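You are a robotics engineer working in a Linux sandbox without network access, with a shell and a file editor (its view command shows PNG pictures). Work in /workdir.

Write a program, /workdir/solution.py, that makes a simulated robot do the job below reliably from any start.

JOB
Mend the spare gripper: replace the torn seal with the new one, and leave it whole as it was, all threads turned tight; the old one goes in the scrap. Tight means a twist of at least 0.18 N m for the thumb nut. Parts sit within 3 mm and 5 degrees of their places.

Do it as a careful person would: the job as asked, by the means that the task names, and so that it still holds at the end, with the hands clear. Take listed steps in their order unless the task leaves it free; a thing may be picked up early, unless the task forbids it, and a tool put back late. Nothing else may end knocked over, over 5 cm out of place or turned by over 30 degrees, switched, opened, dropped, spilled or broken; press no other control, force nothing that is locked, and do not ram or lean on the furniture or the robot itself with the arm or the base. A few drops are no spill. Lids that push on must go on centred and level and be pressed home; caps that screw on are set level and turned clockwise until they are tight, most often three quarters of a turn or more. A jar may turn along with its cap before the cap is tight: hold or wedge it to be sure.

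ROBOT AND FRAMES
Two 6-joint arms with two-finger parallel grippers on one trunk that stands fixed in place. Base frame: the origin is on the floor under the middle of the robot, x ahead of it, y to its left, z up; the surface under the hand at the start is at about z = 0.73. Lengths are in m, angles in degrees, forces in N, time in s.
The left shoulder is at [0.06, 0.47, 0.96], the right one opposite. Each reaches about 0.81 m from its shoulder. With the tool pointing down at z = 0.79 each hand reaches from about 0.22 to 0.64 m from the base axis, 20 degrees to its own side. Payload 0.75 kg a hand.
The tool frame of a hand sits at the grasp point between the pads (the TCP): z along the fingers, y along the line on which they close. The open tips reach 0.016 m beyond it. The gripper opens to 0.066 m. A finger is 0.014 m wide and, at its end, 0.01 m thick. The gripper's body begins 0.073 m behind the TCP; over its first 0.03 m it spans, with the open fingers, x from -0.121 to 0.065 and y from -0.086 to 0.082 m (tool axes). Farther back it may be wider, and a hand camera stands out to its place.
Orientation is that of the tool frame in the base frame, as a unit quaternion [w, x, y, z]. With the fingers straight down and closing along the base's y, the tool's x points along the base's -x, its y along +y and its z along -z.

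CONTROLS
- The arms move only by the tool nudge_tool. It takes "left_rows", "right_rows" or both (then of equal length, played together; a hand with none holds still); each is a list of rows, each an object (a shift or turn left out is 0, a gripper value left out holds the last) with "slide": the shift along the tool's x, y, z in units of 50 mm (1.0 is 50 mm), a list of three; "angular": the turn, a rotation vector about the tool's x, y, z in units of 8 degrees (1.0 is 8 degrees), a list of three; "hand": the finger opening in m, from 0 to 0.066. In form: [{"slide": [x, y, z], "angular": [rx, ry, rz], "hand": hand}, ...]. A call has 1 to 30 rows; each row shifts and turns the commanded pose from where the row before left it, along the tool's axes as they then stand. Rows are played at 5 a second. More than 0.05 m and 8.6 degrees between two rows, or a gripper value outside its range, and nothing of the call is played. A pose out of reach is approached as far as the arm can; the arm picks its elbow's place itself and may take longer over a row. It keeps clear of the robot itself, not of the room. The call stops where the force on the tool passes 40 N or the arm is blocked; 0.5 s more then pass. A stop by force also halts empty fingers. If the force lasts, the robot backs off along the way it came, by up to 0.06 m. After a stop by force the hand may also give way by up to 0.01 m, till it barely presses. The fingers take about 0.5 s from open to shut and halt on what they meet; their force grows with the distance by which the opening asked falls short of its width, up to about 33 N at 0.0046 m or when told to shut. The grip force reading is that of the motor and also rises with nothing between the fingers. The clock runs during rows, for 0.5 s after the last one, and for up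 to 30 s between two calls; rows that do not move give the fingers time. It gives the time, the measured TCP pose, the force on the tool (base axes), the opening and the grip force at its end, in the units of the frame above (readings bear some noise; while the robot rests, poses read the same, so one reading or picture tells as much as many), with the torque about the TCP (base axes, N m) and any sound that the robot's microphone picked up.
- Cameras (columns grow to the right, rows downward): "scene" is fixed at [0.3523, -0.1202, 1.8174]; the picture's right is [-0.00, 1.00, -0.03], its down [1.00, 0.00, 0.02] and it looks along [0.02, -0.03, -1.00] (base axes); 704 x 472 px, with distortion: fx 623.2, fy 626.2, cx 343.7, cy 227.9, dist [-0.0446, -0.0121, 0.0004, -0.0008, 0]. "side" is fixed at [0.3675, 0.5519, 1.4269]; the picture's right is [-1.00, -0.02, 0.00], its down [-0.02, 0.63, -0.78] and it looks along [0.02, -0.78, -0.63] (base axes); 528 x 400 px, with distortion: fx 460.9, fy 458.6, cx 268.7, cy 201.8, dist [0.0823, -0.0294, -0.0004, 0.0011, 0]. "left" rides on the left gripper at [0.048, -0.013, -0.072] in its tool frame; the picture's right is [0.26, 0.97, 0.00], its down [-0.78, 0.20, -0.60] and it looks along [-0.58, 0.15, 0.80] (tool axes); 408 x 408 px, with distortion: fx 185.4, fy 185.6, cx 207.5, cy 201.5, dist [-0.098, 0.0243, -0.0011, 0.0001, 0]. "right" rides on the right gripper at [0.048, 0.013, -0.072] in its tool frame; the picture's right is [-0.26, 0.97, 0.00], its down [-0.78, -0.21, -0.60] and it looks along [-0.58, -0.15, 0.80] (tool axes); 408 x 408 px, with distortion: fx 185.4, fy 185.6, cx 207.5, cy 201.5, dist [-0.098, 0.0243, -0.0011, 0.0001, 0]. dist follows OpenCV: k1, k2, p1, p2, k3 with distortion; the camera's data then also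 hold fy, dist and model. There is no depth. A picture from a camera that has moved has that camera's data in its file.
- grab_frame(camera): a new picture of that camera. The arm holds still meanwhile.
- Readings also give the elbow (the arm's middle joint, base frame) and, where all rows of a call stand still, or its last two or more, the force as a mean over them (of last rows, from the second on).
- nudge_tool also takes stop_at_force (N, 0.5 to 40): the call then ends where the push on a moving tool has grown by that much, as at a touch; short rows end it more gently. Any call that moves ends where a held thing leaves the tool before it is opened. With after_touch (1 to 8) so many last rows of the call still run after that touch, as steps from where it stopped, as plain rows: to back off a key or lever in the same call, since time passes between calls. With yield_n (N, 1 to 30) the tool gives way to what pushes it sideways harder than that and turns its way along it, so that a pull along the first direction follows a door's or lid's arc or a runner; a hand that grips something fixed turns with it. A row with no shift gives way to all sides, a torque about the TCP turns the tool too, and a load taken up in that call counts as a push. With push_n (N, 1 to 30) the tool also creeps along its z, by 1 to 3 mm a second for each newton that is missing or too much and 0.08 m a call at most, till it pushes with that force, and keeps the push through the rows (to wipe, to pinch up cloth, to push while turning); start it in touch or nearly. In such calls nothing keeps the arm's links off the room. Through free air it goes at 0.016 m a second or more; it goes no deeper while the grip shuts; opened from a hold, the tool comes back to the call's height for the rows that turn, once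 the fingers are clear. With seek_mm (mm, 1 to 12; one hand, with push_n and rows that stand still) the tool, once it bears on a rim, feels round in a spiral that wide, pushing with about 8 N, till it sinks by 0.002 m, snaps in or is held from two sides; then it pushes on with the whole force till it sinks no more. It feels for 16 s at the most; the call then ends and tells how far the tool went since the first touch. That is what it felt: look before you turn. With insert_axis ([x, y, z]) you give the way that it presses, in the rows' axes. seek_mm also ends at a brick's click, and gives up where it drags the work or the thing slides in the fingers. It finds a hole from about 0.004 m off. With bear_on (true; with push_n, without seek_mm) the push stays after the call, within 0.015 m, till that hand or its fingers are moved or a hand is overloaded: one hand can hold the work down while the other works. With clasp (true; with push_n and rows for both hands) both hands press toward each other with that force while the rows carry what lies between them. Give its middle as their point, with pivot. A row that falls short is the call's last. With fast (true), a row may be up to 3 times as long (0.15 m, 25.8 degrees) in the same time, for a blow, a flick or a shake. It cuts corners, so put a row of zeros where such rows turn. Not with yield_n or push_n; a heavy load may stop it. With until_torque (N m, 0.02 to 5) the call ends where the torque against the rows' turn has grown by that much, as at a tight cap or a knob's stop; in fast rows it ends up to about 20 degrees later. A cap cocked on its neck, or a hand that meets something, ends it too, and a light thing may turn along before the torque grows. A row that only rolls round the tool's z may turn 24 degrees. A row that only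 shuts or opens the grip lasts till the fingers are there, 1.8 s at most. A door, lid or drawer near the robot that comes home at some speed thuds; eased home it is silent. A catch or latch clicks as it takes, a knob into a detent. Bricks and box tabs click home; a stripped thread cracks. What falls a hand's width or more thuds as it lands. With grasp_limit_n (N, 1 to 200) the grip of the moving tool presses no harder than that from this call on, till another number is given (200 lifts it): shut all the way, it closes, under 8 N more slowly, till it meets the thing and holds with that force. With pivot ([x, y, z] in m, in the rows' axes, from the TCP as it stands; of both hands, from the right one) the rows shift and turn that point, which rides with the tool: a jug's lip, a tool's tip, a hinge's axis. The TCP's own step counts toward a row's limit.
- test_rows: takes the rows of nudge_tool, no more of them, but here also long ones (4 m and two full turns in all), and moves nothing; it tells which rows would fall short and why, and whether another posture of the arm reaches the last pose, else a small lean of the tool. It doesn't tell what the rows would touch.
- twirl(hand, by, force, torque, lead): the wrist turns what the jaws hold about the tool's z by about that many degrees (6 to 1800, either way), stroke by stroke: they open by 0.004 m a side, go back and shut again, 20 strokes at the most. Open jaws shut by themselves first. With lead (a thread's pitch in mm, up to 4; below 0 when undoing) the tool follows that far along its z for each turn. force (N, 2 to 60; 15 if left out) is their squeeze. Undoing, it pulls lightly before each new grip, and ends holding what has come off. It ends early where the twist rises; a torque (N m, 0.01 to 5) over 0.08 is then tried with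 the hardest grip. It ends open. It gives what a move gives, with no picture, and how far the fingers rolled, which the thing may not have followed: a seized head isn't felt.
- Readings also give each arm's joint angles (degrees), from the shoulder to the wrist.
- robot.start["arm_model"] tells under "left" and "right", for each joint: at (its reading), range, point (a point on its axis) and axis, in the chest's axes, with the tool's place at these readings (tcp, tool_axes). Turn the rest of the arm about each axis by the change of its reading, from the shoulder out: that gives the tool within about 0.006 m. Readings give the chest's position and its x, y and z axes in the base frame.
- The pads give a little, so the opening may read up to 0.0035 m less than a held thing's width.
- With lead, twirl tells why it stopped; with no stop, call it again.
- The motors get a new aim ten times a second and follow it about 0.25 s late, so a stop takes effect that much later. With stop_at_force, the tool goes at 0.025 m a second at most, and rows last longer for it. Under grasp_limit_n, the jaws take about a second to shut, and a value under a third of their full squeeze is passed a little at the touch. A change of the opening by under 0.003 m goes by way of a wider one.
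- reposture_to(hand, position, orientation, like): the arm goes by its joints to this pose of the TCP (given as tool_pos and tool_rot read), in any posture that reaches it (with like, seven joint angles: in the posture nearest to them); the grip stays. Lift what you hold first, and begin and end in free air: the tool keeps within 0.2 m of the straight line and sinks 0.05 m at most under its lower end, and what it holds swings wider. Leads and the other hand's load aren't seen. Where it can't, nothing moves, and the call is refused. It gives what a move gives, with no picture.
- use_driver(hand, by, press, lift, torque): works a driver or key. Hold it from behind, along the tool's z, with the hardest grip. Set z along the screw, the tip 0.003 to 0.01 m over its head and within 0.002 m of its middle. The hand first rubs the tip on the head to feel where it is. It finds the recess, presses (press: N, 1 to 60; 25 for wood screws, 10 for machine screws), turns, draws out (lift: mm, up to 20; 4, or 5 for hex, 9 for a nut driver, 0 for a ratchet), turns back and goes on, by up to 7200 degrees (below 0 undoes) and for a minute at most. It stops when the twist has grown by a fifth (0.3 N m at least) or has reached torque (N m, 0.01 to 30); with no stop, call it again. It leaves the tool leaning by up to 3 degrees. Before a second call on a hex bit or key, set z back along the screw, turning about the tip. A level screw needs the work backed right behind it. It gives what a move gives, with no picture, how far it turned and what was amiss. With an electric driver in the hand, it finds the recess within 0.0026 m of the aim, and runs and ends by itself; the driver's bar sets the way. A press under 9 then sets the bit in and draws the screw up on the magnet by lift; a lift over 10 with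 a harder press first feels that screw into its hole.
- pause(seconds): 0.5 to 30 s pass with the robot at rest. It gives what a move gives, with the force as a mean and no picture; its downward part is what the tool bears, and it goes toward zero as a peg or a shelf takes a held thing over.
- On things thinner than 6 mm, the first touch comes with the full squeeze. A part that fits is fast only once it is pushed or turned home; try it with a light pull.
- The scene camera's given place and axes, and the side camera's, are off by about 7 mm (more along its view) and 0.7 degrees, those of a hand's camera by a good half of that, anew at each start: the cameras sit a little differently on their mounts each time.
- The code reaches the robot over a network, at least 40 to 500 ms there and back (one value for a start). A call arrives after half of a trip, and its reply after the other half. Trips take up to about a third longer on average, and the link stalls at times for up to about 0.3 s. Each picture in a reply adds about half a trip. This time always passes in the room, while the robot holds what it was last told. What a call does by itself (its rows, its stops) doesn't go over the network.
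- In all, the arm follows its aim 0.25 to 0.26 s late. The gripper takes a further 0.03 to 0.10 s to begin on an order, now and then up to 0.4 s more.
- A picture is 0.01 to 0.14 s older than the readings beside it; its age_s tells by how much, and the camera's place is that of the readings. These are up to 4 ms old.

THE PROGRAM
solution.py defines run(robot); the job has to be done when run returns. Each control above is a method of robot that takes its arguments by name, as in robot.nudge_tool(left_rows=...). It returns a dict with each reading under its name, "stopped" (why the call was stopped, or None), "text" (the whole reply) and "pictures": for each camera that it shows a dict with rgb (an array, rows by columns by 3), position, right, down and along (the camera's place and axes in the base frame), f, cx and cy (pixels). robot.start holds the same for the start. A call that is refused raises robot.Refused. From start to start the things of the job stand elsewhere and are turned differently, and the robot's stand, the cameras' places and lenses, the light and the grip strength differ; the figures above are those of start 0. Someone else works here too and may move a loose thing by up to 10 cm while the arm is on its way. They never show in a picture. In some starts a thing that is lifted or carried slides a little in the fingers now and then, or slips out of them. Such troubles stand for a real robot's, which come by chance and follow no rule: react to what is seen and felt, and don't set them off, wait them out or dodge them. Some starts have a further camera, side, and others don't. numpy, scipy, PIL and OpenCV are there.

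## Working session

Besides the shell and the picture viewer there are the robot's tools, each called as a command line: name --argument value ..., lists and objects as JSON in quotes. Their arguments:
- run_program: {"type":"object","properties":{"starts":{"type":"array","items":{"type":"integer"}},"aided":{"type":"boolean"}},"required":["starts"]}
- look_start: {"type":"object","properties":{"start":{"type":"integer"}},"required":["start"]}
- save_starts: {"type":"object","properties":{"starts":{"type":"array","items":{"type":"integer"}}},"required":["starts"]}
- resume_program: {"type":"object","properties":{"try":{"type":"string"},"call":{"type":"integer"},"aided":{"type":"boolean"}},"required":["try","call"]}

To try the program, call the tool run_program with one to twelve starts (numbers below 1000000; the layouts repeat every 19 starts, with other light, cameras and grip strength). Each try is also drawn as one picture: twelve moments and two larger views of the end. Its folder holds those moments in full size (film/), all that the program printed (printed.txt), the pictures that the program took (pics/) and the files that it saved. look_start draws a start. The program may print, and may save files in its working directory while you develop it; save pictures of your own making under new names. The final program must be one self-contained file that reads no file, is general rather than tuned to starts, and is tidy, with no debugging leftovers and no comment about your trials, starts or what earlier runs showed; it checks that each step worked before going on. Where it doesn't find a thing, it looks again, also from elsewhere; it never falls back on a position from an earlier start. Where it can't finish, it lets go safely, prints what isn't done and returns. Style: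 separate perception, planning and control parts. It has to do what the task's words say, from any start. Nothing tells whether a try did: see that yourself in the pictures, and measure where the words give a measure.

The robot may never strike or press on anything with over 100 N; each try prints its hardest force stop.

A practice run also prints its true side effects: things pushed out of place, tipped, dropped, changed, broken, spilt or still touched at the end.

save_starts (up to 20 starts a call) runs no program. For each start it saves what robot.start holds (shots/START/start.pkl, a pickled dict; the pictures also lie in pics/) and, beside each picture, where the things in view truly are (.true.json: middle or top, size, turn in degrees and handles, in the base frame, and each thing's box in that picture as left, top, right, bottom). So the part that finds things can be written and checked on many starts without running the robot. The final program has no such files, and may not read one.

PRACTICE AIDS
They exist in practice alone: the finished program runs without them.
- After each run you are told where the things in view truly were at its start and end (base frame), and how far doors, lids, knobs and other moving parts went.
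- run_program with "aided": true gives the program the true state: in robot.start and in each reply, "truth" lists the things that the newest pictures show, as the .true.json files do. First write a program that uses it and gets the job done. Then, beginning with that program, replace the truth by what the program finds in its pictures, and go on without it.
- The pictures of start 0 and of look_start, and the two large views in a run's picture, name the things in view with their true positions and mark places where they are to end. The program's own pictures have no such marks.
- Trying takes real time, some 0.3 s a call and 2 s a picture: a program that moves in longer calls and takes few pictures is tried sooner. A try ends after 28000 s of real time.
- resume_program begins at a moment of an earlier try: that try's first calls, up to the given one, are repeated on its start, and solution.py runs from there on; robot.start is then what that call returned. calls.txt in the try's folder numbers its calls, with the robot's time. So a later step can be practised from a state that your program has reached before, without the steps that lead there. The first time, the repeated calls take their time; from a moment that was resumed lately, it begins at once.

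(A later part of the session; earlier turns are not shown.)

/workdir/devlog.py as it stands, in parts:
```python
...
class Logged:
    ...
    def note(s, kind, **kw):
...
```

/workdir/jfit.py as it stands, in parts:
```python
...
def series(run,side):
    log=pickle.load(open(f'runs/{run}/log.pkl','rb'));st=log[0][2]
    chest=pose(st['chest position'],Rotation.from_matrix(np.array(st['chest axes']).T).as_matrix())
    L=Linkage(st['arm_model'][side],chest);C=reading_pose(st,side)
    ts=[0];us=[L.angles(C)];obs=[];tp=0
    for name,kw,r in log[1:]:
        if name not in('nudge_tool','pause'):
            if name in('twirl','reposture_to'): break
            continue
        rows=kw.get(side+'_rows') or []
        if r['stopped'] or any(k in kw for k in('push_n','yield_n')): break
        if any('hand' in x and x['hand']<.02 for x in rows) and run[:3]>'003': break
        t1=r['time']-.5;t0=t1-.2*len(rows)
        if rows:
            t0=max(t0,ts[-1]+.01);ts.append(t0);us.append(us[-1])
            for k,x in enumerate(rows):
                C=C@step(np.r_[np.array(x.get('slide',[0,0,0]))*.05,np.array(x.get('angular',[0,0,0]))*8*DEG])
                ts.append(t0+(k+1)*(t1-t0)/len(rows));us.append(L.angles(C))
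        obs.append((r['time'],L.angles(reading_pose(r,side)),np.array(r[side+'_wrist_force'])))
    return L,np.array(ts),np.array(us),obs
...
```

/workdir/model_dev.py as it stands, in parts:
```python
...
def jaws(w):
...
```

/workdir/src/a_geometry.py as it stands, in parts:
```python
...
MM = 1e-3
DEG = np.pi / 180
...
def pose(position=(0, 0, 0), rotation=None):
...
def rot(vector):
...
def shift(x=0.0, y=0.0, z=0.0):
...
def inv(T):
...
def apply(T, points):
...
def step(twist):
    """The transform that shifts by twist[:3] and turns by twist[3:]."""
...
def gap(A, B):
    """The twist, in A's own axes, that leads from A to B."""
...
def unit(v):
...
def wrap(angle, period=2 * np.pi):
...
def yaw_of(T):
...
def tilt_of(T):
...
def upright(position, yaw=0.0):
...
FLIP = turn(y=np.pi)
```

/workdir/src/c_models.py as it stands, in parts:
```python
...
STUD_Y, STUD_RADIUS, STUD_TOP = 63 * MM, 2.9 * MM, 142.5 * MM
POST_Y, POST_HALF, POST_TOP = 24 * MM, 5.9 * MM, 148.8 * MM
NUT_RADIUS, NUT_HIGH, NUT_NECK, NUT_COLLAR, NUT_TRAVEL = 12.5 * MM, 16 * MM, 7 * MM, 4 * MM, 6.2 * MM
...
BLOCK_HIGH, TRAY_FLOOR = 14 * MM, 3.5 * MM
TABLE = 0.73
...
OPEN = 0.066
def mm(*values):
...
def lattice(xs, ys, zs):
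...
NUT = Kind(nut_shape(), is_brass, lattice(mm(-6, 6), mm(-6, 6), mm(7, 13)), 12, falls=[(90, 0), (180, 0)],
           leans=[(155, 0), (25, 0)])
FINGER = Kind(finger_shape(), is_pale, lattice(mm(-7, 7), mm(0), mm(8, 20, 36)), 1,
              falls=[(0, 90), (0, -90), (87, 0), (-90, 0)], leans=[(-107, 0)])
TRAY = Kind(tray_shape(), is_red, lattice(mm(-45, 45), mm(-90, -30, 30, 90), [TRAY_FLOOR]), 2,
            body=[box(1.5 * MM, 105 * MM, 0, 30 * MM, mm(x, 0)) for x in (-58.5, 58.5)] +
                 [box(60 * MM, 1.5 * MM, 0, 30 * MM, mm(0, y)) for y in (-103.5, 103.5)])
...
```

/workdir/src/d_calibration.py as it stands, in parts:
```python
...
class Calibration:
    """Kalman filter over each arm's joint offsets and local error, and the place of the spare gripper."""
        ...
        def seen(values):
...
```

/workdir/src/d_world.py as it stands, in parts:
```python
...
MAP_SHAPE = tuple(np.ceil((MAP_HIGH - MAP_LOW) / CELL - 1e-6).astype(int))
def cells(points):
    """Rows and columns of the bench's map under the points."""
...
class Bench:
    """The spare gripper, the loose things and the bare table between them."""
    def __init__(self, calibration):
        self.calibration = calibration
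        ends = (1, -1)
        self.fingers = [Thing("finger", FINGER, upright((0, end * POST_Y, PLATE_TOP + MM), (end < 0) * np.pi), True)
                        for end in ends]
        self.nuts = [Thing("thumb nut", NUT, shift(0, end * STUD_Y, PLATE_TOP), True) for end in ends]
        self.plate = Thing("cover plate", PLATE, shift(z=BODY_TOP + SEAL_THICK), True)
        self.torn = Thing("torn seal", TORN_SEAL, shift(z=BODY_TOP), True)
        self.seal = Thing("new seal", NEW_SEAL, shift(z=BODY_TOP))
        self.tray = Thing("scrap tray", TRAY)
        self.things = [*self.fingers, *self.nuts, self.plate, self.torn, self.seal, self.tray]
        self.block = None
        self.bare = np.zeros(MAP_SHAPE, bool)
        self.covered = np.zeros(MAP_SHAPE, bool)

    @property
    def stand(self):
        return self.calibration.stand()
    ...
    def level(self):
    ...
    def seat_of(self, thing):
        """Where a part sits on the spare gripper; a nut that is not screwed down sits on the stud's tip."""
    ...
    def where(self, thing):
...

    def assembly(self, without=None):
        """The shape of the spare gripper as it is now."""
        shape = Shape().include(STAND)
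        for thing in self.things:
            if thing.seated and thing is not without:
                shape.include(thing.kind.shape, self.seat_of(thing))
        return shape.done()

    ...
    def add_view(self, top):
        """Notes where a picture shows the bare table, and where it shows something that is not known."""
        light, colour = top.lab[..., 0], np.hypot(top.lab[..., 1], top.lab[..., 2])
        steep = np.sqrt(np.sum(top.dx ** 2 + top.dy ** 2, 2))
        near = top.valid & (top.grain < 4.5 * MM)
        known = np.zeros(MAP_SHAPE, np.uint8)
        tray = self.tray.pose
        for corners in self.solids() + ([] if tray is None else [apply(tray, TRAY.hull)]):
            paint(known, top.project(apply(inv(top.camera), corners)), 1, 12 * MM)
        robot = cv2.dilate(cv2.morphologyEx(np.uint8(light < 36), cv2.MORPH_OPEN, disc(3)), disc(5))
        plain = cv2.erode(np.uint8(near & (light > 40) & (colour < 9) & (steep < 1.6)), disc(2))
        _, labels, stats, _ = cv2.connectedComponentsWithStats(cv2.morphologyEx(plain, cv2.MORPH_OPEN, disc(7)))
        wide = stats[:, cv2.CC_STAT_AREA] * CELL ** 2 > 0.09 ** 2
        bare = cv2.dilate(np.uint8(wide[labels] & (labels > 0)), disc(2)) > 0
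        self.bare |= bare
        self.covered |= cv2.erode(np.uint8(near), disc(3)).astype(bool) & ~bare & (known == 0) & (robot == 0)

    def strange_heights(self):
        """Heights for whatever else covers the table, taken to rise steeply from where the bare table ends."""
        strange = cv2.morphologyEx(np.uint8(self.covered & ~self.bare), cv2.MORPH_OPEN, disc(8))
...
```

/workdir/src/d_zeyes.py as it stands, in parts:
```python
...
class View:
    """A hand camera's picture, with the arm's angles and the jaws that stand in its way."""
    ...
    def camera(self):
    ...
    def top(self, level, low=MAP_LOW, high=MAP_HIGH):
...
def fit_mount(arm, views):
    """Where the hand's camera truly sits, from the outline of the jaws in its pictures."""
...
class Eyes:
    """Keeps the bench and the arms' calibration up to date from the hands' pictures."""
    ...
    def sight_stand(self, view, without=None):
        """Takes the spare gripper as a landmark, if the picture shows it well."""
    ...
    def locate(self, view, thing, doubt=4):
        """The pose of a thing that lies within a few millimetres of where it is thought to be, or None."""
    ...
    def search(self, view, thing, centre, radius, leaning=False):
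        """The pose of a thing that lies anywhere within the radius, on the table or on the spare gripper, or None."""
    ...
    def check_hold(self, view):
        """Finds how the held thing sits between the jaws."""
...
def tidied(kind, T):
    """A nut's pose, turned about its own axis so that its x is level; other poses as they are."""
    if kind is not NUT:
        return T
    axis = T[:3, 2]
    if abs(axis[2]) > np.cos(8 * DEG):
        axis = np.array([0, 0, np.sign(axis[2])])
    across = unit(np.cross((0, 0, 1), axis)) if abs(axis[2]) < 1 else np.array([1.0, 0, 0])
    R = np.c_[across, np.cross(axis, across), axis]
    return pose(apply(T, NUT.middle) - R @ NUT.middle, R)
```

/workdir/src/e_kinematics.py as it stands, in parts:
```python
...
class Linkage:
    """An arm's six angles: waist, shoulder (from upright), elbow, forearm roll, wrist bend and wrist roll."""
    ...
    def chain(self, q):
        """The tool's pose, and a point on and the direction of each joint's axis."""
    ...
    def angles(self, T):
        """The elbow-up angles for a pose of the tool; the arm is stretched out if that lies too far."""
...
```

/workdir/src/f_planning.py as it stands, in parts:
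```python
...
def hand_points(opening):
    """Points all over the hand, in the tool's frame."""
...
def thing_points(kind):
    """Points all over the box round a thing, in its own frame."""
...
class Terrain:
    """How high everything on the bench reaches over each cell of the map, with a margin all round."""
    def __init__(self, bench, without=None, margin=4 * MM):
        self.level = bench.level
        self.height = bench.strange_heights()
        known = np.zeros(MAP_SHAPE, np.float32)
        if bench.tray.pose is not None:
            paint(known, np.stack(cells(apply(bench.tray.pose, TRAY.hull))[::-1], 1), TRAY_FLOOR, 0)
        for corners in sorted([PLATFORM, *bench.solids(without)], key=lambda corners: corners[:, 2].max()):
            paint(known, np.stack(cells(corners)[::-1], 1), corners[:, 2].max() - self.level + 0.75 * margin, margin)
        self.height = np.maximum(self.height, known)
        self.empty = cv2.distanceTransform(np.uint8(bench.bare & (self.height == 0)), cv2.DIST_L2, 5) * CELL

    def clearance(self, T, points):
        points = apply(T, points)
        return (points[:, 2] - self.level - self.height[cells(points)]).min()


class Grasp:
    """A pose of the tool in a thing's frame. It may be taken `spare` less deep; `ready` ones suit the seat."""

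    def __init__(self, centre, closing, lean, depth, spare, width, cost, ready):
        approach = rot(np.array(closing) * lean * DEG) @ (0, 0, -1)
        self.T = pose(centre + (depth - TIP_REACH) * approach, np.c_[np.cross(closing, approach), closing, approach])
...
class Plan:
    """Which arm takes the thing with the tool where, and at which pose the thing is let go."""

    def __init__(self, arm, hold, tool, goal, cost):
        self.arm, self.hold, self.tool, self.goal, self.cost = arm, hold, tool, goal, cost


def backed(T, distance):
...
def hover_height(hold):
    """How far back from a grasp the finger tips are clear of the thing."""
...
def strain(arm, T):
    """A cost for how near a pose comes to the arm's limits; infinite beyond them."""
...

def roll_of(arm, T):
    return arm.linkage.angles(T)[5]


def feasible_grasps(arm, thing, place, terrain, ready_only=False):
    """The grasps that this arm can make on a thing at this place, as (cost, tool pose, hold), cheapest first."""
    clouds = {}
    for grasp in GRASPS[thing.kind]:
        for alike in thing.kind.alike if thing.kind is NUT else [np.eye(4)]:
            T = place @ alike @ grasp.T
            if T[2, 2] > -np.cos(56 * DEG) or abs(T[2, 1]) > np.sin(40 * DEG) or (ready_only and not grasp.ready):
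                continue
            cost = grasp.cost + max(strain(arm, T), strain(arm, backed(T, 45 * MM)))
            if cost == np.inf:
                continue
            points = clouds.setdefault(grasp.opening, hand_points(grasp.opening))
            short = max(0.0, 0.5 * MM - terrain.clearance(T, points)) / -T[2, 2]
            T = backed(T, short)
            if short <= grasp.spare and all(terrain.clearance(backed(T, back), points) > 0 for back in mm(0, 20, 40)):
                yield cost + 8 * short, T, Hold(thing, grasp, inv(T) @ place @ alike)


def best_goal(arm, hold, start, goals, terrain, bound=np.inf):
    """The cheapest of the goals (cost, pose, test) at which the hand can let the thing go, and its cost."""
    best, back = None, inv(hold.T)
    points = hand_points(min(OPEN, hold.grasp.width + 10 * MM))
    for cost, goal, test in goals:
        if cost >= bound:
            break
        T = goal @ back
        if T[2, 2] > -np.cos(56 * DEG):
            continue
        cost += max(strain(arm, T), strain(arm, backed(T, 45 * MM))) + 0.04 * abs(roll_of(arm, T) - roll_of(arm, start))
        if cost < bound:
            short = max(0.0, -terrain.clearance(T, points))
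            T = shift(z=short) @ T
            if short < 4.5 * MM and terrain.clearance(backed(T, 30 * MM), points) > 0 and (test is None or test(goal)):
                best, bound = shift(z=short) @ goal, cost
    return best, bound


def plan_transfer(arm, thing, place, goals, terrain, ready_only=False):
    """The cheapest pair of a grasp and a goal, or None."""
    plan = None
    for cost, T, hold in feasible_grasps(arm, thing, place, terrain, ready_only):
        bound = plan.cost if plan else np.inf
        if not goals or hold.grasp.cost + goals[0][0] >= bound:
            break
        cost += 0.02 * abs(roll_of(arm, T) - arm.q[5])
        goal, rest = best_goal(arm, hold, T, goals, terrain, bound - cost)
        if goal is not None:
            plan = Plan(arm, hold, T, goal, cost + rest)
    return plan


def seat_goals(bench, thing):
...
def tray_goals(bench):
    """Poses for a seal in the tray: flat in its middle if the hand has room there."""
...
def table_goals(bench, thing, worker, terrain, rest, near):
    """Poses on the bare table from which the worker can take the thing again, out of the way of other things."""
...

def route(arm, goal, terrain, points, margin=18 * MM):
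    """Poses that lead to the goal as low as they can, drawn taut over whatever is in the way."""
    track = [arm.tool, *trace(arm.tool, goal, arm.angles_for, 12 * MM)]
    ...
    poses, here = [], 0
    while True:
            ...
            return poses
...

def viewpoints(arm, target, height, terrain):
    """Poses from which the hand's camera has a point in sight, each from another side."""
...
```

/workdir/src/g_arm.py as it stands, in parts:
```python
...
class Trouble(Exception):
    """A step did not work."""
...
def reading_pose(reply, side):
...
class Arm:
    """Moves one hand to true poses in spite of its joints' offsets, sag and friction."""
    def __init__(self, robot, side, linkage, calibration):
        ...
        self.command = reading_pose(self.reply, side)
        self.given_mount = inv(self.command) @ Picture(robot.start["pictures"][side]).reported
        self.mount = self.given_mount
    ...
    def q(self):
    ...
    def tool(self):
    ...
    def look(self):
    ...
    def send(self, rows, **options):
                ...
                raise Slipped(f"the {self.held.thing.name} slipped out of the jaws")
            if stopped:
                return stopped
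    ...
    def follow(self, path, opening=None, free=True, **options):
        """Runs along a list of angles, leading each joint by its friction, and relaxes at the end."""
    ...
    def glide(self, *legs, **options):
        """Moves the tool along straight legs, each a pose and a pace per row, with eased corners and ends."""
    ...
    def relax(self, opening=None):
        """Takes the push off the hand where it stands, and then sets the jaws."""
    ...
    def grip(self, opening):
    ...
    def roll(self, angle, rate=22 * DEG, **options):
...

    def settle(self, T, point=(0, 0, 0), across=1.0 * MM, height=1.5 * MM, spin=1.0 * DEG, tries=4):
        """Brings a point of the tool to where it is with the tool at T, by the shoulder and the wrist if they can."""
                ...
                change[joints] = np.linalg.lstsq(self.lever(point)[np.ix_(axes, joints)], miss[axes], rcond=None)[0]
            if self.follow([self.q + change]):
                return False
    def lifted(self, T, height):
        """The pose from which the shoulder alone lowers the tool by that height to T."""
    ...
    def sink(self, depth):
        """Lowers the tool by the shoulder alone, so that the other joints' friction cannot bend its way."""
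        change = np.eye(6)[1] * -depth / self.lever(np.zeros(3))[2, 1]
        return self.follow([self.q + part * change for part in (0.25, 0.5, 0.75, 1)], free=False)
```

View /workdir/tmp/m.png

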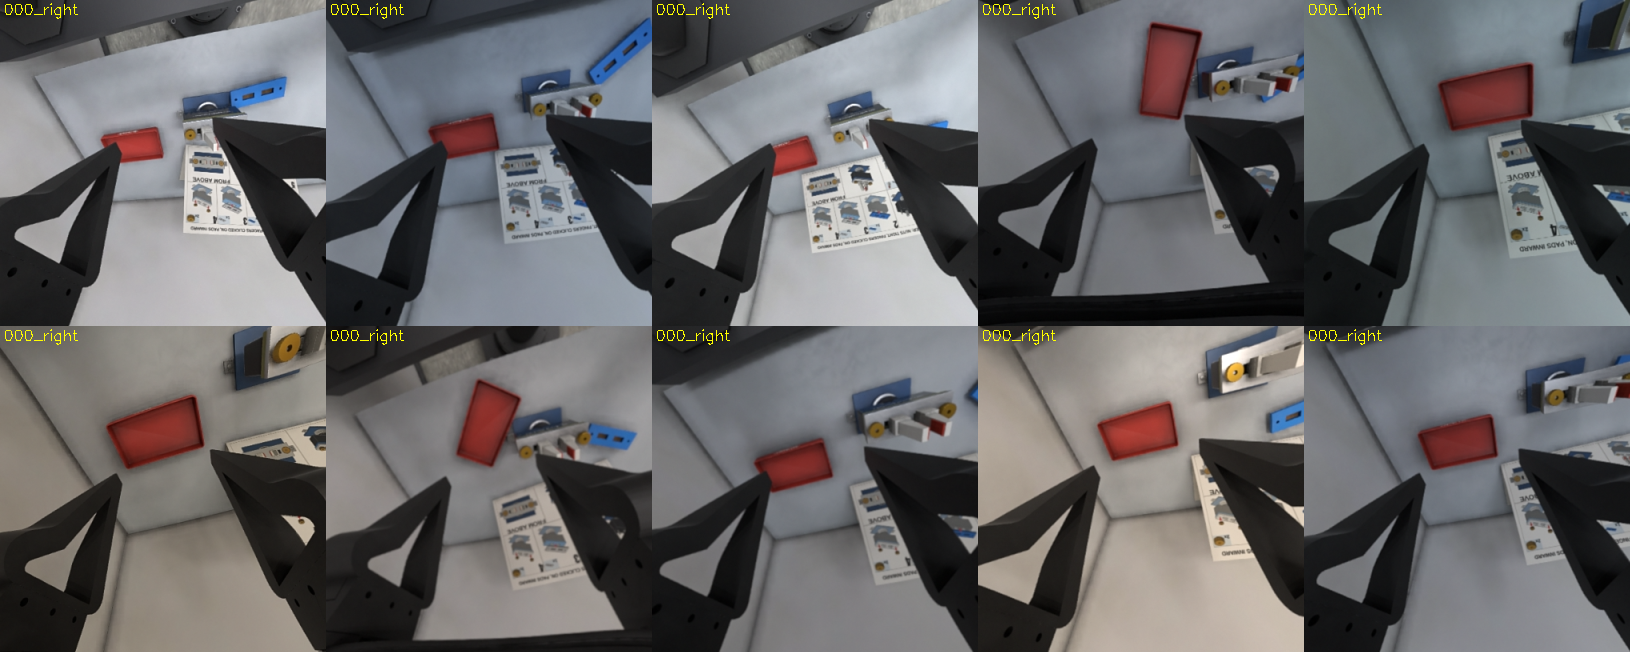

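```bash
cd /workdir && python3 - <<'EOF'
import re
def sub(path, old, new):
    s=open(path).read(); assert s.count(old)==1,(path,old,s.count(old)); open(path,'w').write(s.replace(old,new))

# world
sub('src/d_world.py','''        self.covered = np.zeros(MAP_SHAPE, bool)

''','''        self.covered = np.zeros(MAP_SHAPE, bool)
        self.strange = np.zeros(MAP_SHAPE, np.float32)

''')
sub('src/d_world.py','''    def assembly(self, without=None):''','''    def note(self, thing, T):
        """Takes in where a thing was seen."""
        thing.seated = thing.seat is not None and self.sits(thing, T)
        thing.pose, thing.last_seen = None if thing.seated else T, T[:3, 3]
        thing.fast &= thing.seated

    def lose(self, thing, near):
        thing.seated = thing.fast = False
        thing.pose, thing.last_seen = None, near

    def sits(self, thing, T):
        """Whether a part at this pose is on its seat."""
        off = inv(self.stand @ thing.seat) @ T
        rise = off[2, 3] - np.clip(off[2, 3], 0, NUT_TRAVEL * (thing.kind is NUT))
        askew = wrap(yaw_of(off), 2 * np.pi / thing.kind.symmetry) * (thing.kind is not NUT)
        return (np.linalg.norm(off[:2, 3]) < 4 * MM and abs(rise) < 4 * MM and
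                max(tilt_of(off), abs(askew)) * thing.kind.radius < 3.5 * MM)

    def height_of(self, thing):
        """How far a thing's lowest point is over the table."""
        return apply(self.where(thing), thing.kind.hull)[:, 2].min() - self.level

    def in_tray(self, thing):
        """The share of a thing's corners that lie within the tray's walls."""
        corners = apply(inv(self.tray.pose) @ self.where(thing), thing.kind.hull)
        return np.mean(np.all(np.abs(corners[:, :2]) < TRAY.hull.max(0)[:2] + 2 * MM, 1))

    def assembly(self, without=None):''')
sub('src/d_world.py','''& (known == 0) & (robot == 0)

    def strange_heights(self):''','''& (known == 0) & (robot == 0)
        self.strange = self.strange_heights()

    def strange_heights(self):''')

# eyes
sub('src/d_zeyes.py','''    """A nut's pose, turned about its own axis so that its x is level; other poses as they are."""
    if kind is not NUT:
        return T
    axis = T[:3, 2]
    if abs(axis[2]) > np.cos(8 * DEG):
        axis = np.array([0, 0, np.sign(axis[2])])
    across = unit(np.cross((0, 0, 1), axis)) if abs(axis[2]) < 1 else np.array([1.0, 0, 0])
    R = np.c_[across, np.cross(axis, across), axis]
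    return pose(apply(T, NUT.middle) - R @ NUT.middle, R)
''','''    """The pose set upright if it nearly is; a nut is also turned about its own axis till its x is level."""
    R, axis = T[:3, :3], T[:3, 2]
    if kind is NUT:
        plumb = abs(axis[2]) > np.cos(8 * DEG)
        axis = np.array([0, 0, np.sign(axis[2])]) if plumb else axis
        across = np.array([1.0, 0, 0]) if plumb else unit(np.cross((0, 0, 1), axis))
        R = np.c_[across, np.cross(axis, across), axis]
    elif tilt_of(T) * kind.radius < 2.5 * MM:
        R = rot((0, 0, yaw_of(T)))
    return pose(apply(T, kind.middle) - R @ kind.middle, R)
''')

# planning
sub('src/f_planning.py','''        self.height = bench.strange_heights()
''','')
sub('src/f_planning.py','np.maximum(self.height, known)','np.maximum(bench.strange, known)')
sub('src/f_planning.py','''        return (points[:, 2] - self.level - self.height[cells(points)]).min()
''','''        return (points[:, 2] - self.level - self.height[cells(points)]).min()

    def grounded(self, kind, T):
        """The pose let down or raised on to the table or the tray's floor, if it is near that."""
        floor = self.level + min(self.height[cells(apply(T, kind.middle))], TRAY_FLOOR)
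        height = apply(T, kind.hull)[:, 2].min() - floor
        return shift(z=-height) @ T if height < 5 * MM else T
''')
sub('src/f_planning.py','''    """Which arm takes the thing with the tool where, and at which pose the thing is let go."""

    def __init__(self, arm, hold, tool, goal, cost):
        self.arm, self.hold, self.tool, self.goal, self.cost = arm, hold, tool, goal, cost
''','''    """Which arm takes the thing from its place with the tool where, and at which pose it lets it go."""

    def __init__(self, arm, hold, place, tool, goal, cost):
        self.arm, self.hold, self.place, self.tool, self.goal, self.cost = arm, hold, place, tool, goal, cost
        self.final = False
''')
sub('src/f_planning.py','Plan(arm, hold, T, goal, cost + rest)','Plan(arm, hold, place, T, goal, cost + rest)')
sub('src/f_planning.py','''def roll_of(arm, T):''','''def forearm_clear(arm, T, terrain):
    elbow, wrist = arm.linkage.chain(arm.linkage.angles(T))[1][2:4]
    girth = mm(0, 0, -45) + lattice(mm(-35, 0, 35), mm(-35, 0, 35), [0])
    return terrain.clearance(np.eye(4), (np.linspace(elbow, wrist, 14)[:, None] + girth).reshape(-1, 3)) > 0


def roll_of(arm, T):''')
sub('src/f_planning.py','''            if short <= grasp.spare and all(terrain.clearance(backed(T, back), points) > 0 for back in mm(0, 20, 40)):
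''','''            if short <= grasp.spare and forearm_clear(arm, T, terrain) and all(
                    terrain.clearance(backed(T, back), points) > 0 for back in mm(0, 20, 40)):
''')
sub('src/f_planning.py','''            if short < 4.5 * MM and terrain.clearance(backed(T, 30 * MM), points) > 0 and (test is None or test(goal)):
''','''            if (short < 4.5 * MM and terrain.clearance(backed(T, 30 * MM), points) > 0 and
                    forearm_clear(arm, T, terrain) and (test is None or test(goal))):
''')
s=open('src/f_planning.py').read()
s=s[:s.index('def viewpoints(')]
s=s.replace('''def route(arm''','''def plan_move(bench, arms, thing, destination):
    """The next move toward the destination: straight there, or else to the table for a better grasp."""
    worker, terrain = arms[0], Terrain(bench, thing)
    place = bench.where(thing) if thing.seated else terrain.grounded(thing.kind, thing.pose)
    if destination != "table":
        goals = seat_goals(bench, thing) if destination == "seat" else tray_goals(bench)
        plan = plan_transfer(worker, thing, place, goals, terrain, ready_only=destination == "seat")
        if plan:
            plan.final = True
            return plan
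    for rest in thing.kind.rests:
        goals = table_goals(bench, thing, worker, terrain, rest, place[:3, 3])
        for arm in arms:
            plan = plan_transfer(arm, thing, place, goals, terrain)
            if plan:
                return plan
    return None


def route(arm''')
s+='''def viewpoint(arm, target, height, terrain, yaw=0.0):
    """A pose from which the hand's camera has a point in sight: over it, or as near as the arm gets. Or None."""
    outward = unit(target[:2] - arm.linkage.shoulder[:2])
    facing, points = np.arctan2(outward[1], outward[0]), hand_points(OPEN)
    for back in np.arange(0, 0.26, 0.03):
        T = upright((*(target[:2] - back * outward), terrain.level + height), yaw + facing * min(back / 0.09, 1)) @ FLIP
        T = shift(z=np.clip(30 * MM - terrain.clearance(T, points), 0, max(0.33 - height, 0))) @ T
        if strain(arm, T) < 0.06 and terrain.clearance(T, points) > 20 * MM:
            return T
    return None


def home_of(arm):
    return upright((0.3, 0.75 * arm.linkage.shoulder[1], TABLE + 0.32)) @ FLIP
'''
open('src/f_planning.py','w').write(s)

# arm
sub('src/g_arm.py','spin=1.0 * DEG, tries=4):','spin=1.0 * DEG, tries=3, free=True):')
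sub('src/g_arm.py','if self.follow([self.q + change]):','if self.follow([self.q + change], free=free):')
EOF
cat > src/h_skills.py <<'EOF'


# ----------------------------------------------------------------------------
# Control: what the hands can do
# ----------------------------------------------------------------------------

CRUISE, CAREFUL, GENTLE = 32 * MM, 9 * MM, 5 * MM       # the tool's way in one row
PRESS = 4 * MM                                           # how far a thing is aimed beyond where it comes to rest
STROKE, NUT_CLEAR = 155 * DEG, 34 * MM                   # half a stroke of the wrist; the jaws' opening between strokes
SNUG, TIGHT = 0.12, 0.26                                 # N m beyond the wrist's own friction


class Hands:
    """Looks, takes, carries, fits and screws, with one hand over the bench at a time."""

    def __init__(self, bench, arms):
        self.bench, self.arms, self.eyes = bench, arms, Eyes(bench)

    def travel(self, arm, goal, opening=None, free=True):
        """Goes to a pose over whatever is in the way."""
        for other in self.arms:
            if other is not arm:
                self.go_home(other)
        self.cross(arm, goal, opening, free)

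    def cross(self, arm, goal, opening=None, free=True):
        hold, points = arm.held, hand_points(max(arm.width, opening or 0))
        if hold:
            points = np.r_[points, apply(hold.T, thing_points(hold.thing.kind))]
        rise, *way = route(arm, goal, Terrain(self.bench, hold and hold.thing), points)
        if arm.glide((rise, CAREFUL), *((T, CRUISE) for T in way), (goal, CAREFUL), opening=opening, free=free):
            raise Trouble(f"the {arm.side} hand met something on its way")

    def go_home(self, arm):
        if np.linalg.norm(arm.tool[:3, 3] - home_of(arm)[:3, 3]) > 40 * MM:
            self.cross(arm, home_of(arm))

    def look_at(self, arm, target, height, yaw=0.0):
        """A view of a point from that high over the table, or None if the arm cannot get one."""
        T = viewpoint(arm, target, height, Terrain(self.bench), yaw)
        if T is None:
            return None
        self.travel(arm, T, OPEN)
        return arm.look()

    def find(self, thing):
        """Looks for a thing round where it was last seen, from one place after another."""
        centre = thing.last_seen
        ring = [centre + 0.11 * rot((0, 0, angle))[:, 0] for angle in np.array([180, 60, -60, 120, -120, 0]) * DEG]
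        looks = [(centre, 0.2, 0, 0.12), (centre, 0.2, 90, 0.15), (centre, 0.2, -90, 0.15),
                 *((target, 0.2, 0, 0.15) for target in ring), *((2 * target - centre, 0.28, 0, 0.2) for target in ring)]
        for target, height, yaw, radius in looks:
            arm = min(self.arms, key=lambda arm: np.linalg.norm(target - arm.linkage.shoulder) + 0.1 * self.arms.index(arm))
            view = self.look_at(arm, target, height, yaw * DEG)
            for leaning in (False, True) if view else ():
                T = self.eyes.search(view, thing, target, radius, leaning)
                if T is not None:
                    return self.bench.note(thing, T)
        raise Trouble(f"the {thing.name} cannot be found")

    def confirm(self, view, thing):
        """Checks in a view that a thing is about where it is thought to be, and notes where exactly."""
        place = self.bench.where(thing)
        if thing.seated:
            self.eyes.sight_stand(view)
        T = self.eyes.locate(view, thing)
        if T is not None:
            self.bench.note(thing, T)
        elif not thing.fast:
            self.bench.lose(thing, place[:3, 3])
            raise Trouble(f"the {thing.name} is not where it was")

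    def reach(self, plan):
        """Brings the open jaws round a thing; returns the tool's aim."""
        arm, hold, thing = plan.arm, plan.hold, plan.hold.thing
        self.travel(arm, backed(plan.tool, hover_height(hold)), hold.grasp.opening)
        self.confirm(arm.look(), thing)
        moved = gap(plan.place, self.bench.where(thing))
        if np.linalg.norm(moved[:3]) > 9 * MM or np.linalg.norm(moved[3:]) > 9 * DEG:
            raise Trouble(f"the {thing.name} lies otherwise than planned")
        T = plan.place @ step(moved) @ inv(plan.place) @ plan.tool
        above = backed(T, hover_height(hold) - 22 * MM)
        arm.glide((above, CAREFUL))
        arm.settle(above, across=1.8 * MM, height=5 * MM, spin=2 * DEG)
        if arm.glide((T, CAREFUL), free=False):
            raise Trouble(f"the jaws met something on their way to the {thing.name}")
        arm.settle(T, across=2 * MM, height=1.2 * MM, spin=3 * DEG, tries=2, free=False)
        return T

    def take(self, plan):
        arm, hold, thing = plan.arm, plan.hold, plan.hold.thing
        T = self.reach(plan)
        if thing.kind is NUT and thing.seated:
            self.unscrew(arm, thing)
            hold.T = shift(z=arm.tool[2, 3] - self.bench.where(thing)[2, 3] - hold.T[2, 3]) @ hold.T
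        elif abs(arm.grip(0) - hold.grasp.width) < 3 * MM:
            hold.T = shift(*gap(arm.tool, T)[:3] * (1, 0, 1)) @ hold.T
        else:
            raise Trouble(f"the jaws did not close well on the {thing.name}")
        arm.held = hold
        self.bench.lose(thing, arm.tool[:3, 3])

    def let_go(self, arm):
        """Opens the jaws without first easing off, backs away and looks at what was left there."""
        hold, thing = arm.held, arm.held.thing
        self.bench.note(thing, arm.tool @ hold.T)
        arm.held = None
        arm.grip(min(OPEN, hold.grasp.width + 10 * MM))
        arm.glide((backed(arm.tool, hover_height(hold)), CAREFUL))
        self.confirm(arm.look(), thing)

    def set_down(self, arm, goal):
        self.travel(arm, shift(z=-PRESS) @ goal @ inv(arm.held.T), free=False)
        self.let_go(arm)

    def scrap(self, arm, goal):
        """Lays the held thing into the tray, after a look past it to see that the tray is still there."""
        tray = self.bench.tray
        within, T = inv(tray.pose) @ goal, shift(z=70 * MM) @ goal @ inv(arm.held.T)
        self.travel(arm, min((T @ shift(y=side * 60 * MM) for side in (1, -1)), key=lambda T: T[0, 3]))
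        self.confirm(arm.look(), tray)
        self.set_down(arm, tray.pose @ within)

    def fit(self, arm, goal):
        """Threads the held part on to its posts or studs and lets it go on its seat."""
        hold, bench, thing = arm.held, self.bench, arm.held.thing
        seat = bench.seat_of(thing)
        seat = min((seat @ alike for alike in thing.kind.alike), key=lambda T: np.linalg.norm(gap(bench.stand @ T, goal)))
        gates = {NUT: [STUD_TOP], FINGER: [POST_TOP]}.get(thing.kind, [POST_TOP, STUD_TOP])

        def tool_at(height):
            return bench.stand @ shift(z=height - seat[2, 3]) @ seat @ inv(hold.T)

        def height():
            return (arm.tool @ hold.T)[2, 3] - bench.level

        def passes(gate):
            T = arm.lifted(tool_at(gate), 3.5 * MM)
            if np.linalg.norm(gap(arm.tool, T)[:3]) > 5 * MM:
                arm.glide((T, GENTLE))
            arm.settle(T, hold.T[:3, 3], across=0.7 * MM, height=2 * MM, spin=0.5 * MM / thing.kind.radius)
            for attempt in range(3):
                depth = height() - gate + (4 + attempt) * MM
                arm.stir(depth, hold.T[:3, 3], 1.5 * MM * attempt) if attempt else arm.sink(depth)
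                if height() < gate - 2.5 * MM:
                    return True
            return False

        for _ in range(3):
            self.travel(arm, tool_at(gates[0] + 22 * MM))
            view = arm.look()
            if not self.eyes.check_hold(view):
                raise Trouble(f"the {thing.name} has shifted in the jaws")
            self.eyes.sight_stand(view)
            if strain(arm, tool_at(seat[2, 3])) == np.inf or tool_at(0)[2, 2] > -np.cos(30 * DEG):
                raise Trouble(f"the {thing.name} sits too crooked in the jaws")
            if all(passes(gate) for gate in gates):
                break
        else:
            raise Trouble(f"the {thing.name} does not go on")
        arm.heard = ""
        if thing.kind is not NUT:
            for beyond in mm(5, 8, 11, 14):
                arm.glide((tool_at(seat[2, 3] - beyond), GENTLE), free=False)
                if clicked(arm) if thing.kind is FINGER else height() < seat[2, 3] + 1.5 * MM:
                    break
        self.let_go(arm)
        thing.fast = thing.seated and (thing.kind is not NUT) and (thing.kind is not FINGER or clicked(arm))

    def regrip(self, arm, nut, roll):
        """Opens the jaws a little, rolls the wrist back and takes the nut again."""
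        arm.relax(NUT_CLEAR)
        over = (self.bench.stand @ nut.seat)[:3, 3]
        T = arm.tool
        T[:3, 3] = *over[:2], np.clip(T[2, 3], over[2] + 20 * MM, over[2] + 24 * MM)
        arm.settle(T, across=2.5 * MM, height=1.5 * MM, tries=2, free=False)
        arm.roll(roll - arm.q[5])
        if abs(arm.grip(0) - 2 * NUT_RADIUS) > 3.5 * MM:
            raise Trouble("the jaws did not close well on the thumb nut")

    def unscrew(self, arm, nut):
        """Turns a nut back till it follows a light pull; ends with the jaws shut on it."""
        due = 6.5 * 2 * np.pi * nut.fast
        for _ in range(20):
            self.regrip(arm, nut, STROKE)
            arm.roll(-2 * STROKE)
            due -= STROKE - arm.q[5]
            if due < 0:
                nut.fast, before = False, arm.tool
                arm.sink(-8 * MM)
                if arm.tool[2, 3] - before[2, 3] > 4.5 * MM:
                    return arm.glide((before, GENTLE), free=False)
        raise Trouble("a thumb nut does not come off")

    def screw_down(self, arm, nut):
        """Turns a nut on till its twist has grown well beyond the wrist's own friction."""
        idle = []
        for _ in range(16):
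            self.regrip(arm, nut, -STROKE)
            while arm.q[5] < STROKE - 15 * DEG:
                if not arm.roll(min(STROKE - arm.q[5], 200 * DEG), 8 * DEG, until_torque=SNUG):
                    idle.append(arm.twist)
                    continue
                friction = np.clip(np.median(idle), 0.03, 0.1) if idle else 0.1
                for count in range(12):
                    if arm.q[5] > STROKE + 8 * DEG or (count > 2 and arm.twist < friction + SNUG / 2):
                        break
                    arm.roll(4 * DEG)
                    if arm.twist > friction + TIGHT:
                        return
        raise Trouble("a thumb nut does not get tight")

    def tighten(self, plan):
        arm, nut = plan.arm, plan.hold.thing
        self.reach(plan)
        self.screw_down(arm, nut)
        arm.relax(NUT_CLEAR)
        arm.glide((backed(arm.tool, hover_height(plan.hold)), CAREFUL))
        nut.fast, view = True, arm.look()
        self.eyes.sight_stand(view)
        T = self.eyes.locate(view, nut)
        if T is not None and (inv(self.bench.where(nut)) @ T)[2, 3] > 0.6 * NUT_TRAVEL:
            nut.fast = False
            raise Trouble("a thumb nut is not down on the plate")

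    def recover(self, trouble):
        """After a step that failed: puts down what is still held and backs away with open jaws."""
        for arm in self.arms:
            hold = arm.held
            if hold and not isinstance(trouble, Slipped):
                arm.relax()
                terrain, kind = Terrain(self.bench), hold.thing.kind
                for rest in kind.rests:
                    goals = table_goals(self.bench, hold.thing, self.arms[0], terrain, rest, arm.tool[:3, 3])
                    goal, _ = best_goal(arm, hold, arm.tool, goals, terrain)
                    if goal is not None:
                        return self.set_down(arm, goal)
            if hold:
                self.bench.lose(hold.thing, arm.tool[:3, 3])
                arm.held = None
            if Terrain(self.bench).clearance(arm.tool, hand_points(arm.width)) < 15 * MM or hold:
                arm.relax(min(OPEN, max(arm.width, 20 * MM) + 10 * MM))
                arm.glide((backed(arm.tool, 40 * MM), CAREFUL), free=False)


def clicked(arm):
    """Whether a catch was heard to take, and not to come undone since."""
    return arm.heard.rfind("snap") > arm.heard.rfind("pop")
EOF
cat >> src/g_arm.py <<'EOF'

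    def stir(self, depth, point, radius):
        """Bears down like sink while the wrist leads a point of the tool round a widening spiral and back."""
        lever = self.lever(point)
        down = np.eye(6)[1] * -depth / lever[2, 1]
        sideways = np.eye(6)[:, 3:5] @ np.linalg.inv(lever[:2, 3:5])
        spiral = [radius * np.sin(np.pi * part) * rot((0, 0, 6 * np.pi * part))[:2, 0] for part in np.linspace(0, 1, 22)]
        return self.follow([self.q + down + sideways @ offset for offset in spiral], free=False)
EOF
python3 - <<'EOF'
s=open('/workdir/src/g_arm.py').read()
s=s.replace('free=False)\n\n\n\n    def stir','free=False)\n\n    def stir').replace('free=False)\n\n\n    def stir','free=False)\n\n    def stir')
open('/workdir/src/g_arm.py','w').write(s)
EOF
cat > src/z_job.py <<'EOF'


# ----------------------------------------------------------------------------
# The job
# ----------------------------------------------------------------------------

class Job:
    """Takes the spare gripper apart, changes its seal and puts it together again."""

    ATTEMPTS = 12

    def __init__(self, robot):
        start, sides = robot.start, ("right", "left")
        chest = pose(start["chest position"], Rotation.from_matrix(np.array(start["chest axes"]).T).as_matrix())
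        linkages = {side: Linkage(start["arm_model"][side], chest) for side in sides}
        calibration = Calibration(linkages, {side: linkages[side].angles(reading_pose(start, side)) for side in sides})
        self.robot, self.bench = robot, Bench(calibration)
        self.arms = [Arm(robot, side, linkages[side], calibration) for side in sides]
        self.hands = Hands(self.bench, self.arms)
        bench = self.bench
        self.steps = [*((thing, "table") for thing in (*bench.fingers, *bench.nuts, bench.plate)), (bench.torn, "tray"),
                      *((thing, "seat") for thing in (bench.seal, bench.plate, *bench.nuts, *bench.fingers))]

    def survey(self):
        """Finds the spare gripper, calibrates both hands on it, finds the tray and the new seal and maps the table."""
        bench, hands, eyes, views = self.bench, self.hands, self.hands.eyes, []
        for arm in self.arms:
            first = View(arm, self.robot.start["pictures"][arm.side])
            arm.glide((home_of(arm), CRUISE), opening=OPEN)
            views.append(arm.look())
            arm.mount = fit_mount(arm, [first, views[-1]])
        for x, y in ((0.33, -0.15), (0.33, 0.15), (0.42, -0.2), (0.42, 0.2), (0.3, 0), (0.4, -0.4), (0.4, 0.4)):
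            arm = self.arms[y > 0]
            hands.go_home(self.arms[y <= 0])
            arm.glide((upright((x, y, TABLE + 0.33)) @ FLIP, CRUISE))
            views.append(arm.look())
            if eyes.sight_stand(views[-1]):
                break
        else:
            raise Trouble("the spare gripper cannot be found")
        self.arms.sort(key=lambda arm: np.linalg.norm(arm.linkage.shoulder - bench.stand[:3, 3]))
        worker, helper = self.arms
        for arm, aside, height, yaw in ((worker, (-0.02, -0.03), 0.28, 90), (worker, (-0.02, 0.03), 0.28, -90),
                                        (helper, (0, 0), 0.3, 0), (helper, (-0.06, 0.05), 0.26, 25)):
            view = hands.look_at(arm, bench.stand[:3, 3] + (*aside, 0), height, yaw * DEG)
            if view:
                eyes.sight_stand(view)
                views.append(view)
        for thing in (bench.tray, bench.seal):
            sightings = (eyes.search(view, thing, view.camera[:3, 3], 0.35) for view in views[::-1 if thing.seat is not None else 1])
            T = next((T for T in sightings if T is not None), None)
            if T is None:
                thing.last_seen = bench.stand[:3, 3] + (0, 0.2 if thing is bench.seal else -0.2, 0)
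                hands.find(thing)
            else:
                bench.note(thing, T)
        if bench.height_of(bench.seal) > BLOCK_HIGH / 2:
            bench.block = upright((*bench.seal.pose[:2, 3], bench.level), yaw_of(bench.seal.pose))
        for view in views:
            bench.add_view(view.top(bench.level))

    def arrived(self, thing, destination):
        if destination == "seat":
            return thing.seated and thing.fast
        if thing.seated:
            return False
        if destination == "tray":
            return self.bench.in_tray(thing) == 1
        return self.bench.height_of(thing) < 12 * MM and self.bench.in_tray(thing) == 0

    def advance(self, thing, destination):
        """Makes one move toward the destination."""
        hands = self.hands
        plan = plan_move(self.bench, self.arms, thing, destination)
        if plan is None:
            self.bench.lose(thing, self.bench.where(thing)[:3, 3])
            raise Trouble(f"there is no way to take the {thing.name}")
        if destination == "seat" and thing.seated and thing.kind is NUT:
            return hands.tighten(plan)
        hands.take(plan)
        if not plan.final:
            hands.set_down(plan.arm, plan.goal)
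        elif destination == "tray":
            hands.scrap(plan.arm, plan.goal)
        else:
            hands.fit(plan.arm, plan.goal)

    def bring(self, thing, destination):
        """Gets a thing to the table, into the tray or fast on its seat, in as many moves as it takes."""
        trouble = None
        for _ in range(self.ATTEMPTS):
            try:
                if trouble:
                    self.hands.recover(trouble)
                trouble = None
                for wanted in (self.bench.tray, thing):
                    if self.bench.where(wanted) is None:
                        self.hands.find(wanted)
                if self.arrived(thing, destination):
                    return
                self.advance(thing, destination)
            except (Trouble, self.robot.Refused) as error:
                print("trying again:", error)
                trouble = error
        raise Trouble(f"the {thing.name} could not be brought to the {destination}")

    def mend(self):
        self.survey()
        while self.steps:
            self.bring(*self.steps[0])
            self.steps.pop(0)

    def withdraw(self, trouble):
        try:
            self.hands.recover(trouble)
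        except (Trouble, self.robot.Refused) as error:
            print(error)
        for arm in self.arms:
            self.hands.go_home(arm)


def run(robot):
    job, trouble = Job(robot), None
    try:
        job.mend()
    except (Trouble, robot.Refused) as error:
        trouble = error
        print("stopped:", error)
    job.withdraw(trouble)
    for thing, destination in job.steps:
        print(f"not done: {thing.name} to the {destination}")
EOF
python3 - <<'EOF'
import json
t=json.load(open('/workdir/shots/0/pics/000_scene.true.json'))
for x in t['things']: print({k:v for k,v in x.items() if k not in('box',)})
EOF
```

```text
{'name': 'seal', 'centre': [0.376, 0.017, 0.749], 'size': [0.154, 0.054, 0.01], 'yaw': -83.0, 'tilt': 0, 'foot_top_z': [0.744, 0.754]}
{'name': 'cover plate', 'centre': [0.414, -0.13, 0.856], 'size': [0.156, 0.056, 0.009], 'yaw': -90.0, 'tilt': 0, 'foot_top_z': [0.852, 0.861]}
{'name': 'thumb nut', 'centre': [0.414, -0.067, 0.869], 'size': [0.026, 0.025, 0.016], 'yaw': -90.0, 'tilt': 0, 'foot_top_z': [0.861, 0.877]}
{'name': 'gripper finger', 'centre': [0.414, -0.107, 0.901], 'size': [0.027, 0.026, 0.078], 'yaw': -90.0, 'tilt': 0, 'foot_top_z': [0.862, 0.94]}
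{'name': 'thumb nut', 'centre': [0.414, -0.193, 0.869], 'size': [0.026, 0.025, 0.016], 'yaw': -90.0, 'tilt': 0, 'foot_top_z': [0.861, 0.877]}
{'name': 'gripper finger', 'centre': [0.414, -0.153, 0.901], 'size': [0.027, 0.026, 0.078], 'yaw': 90.0, 'tilt': 0, 'foot_top_z': [0.862, 0.94]}
{'name': 'torn seal', 'centre': [0.414, -0.13, 0.847], 'size': [0.154, 0.054, 0.01], 'yaw': -90.0, 'tilt': 0, 'foot_top_z': [0.842, 0.852]}
{'name': 'scrap', 'top': [0.504, -0.4, 0.733], 'size': [0.2, 0.11], 'yaw': -90.0}
{'name': 'seal block', 'centre': [0.376, 0.017, 0.737], 'size': [0.12, 0.034, 0.014], 'yaw': -83.0, 'tilt': 0, 'foot_top_z': [0.73, 0.744]}
```

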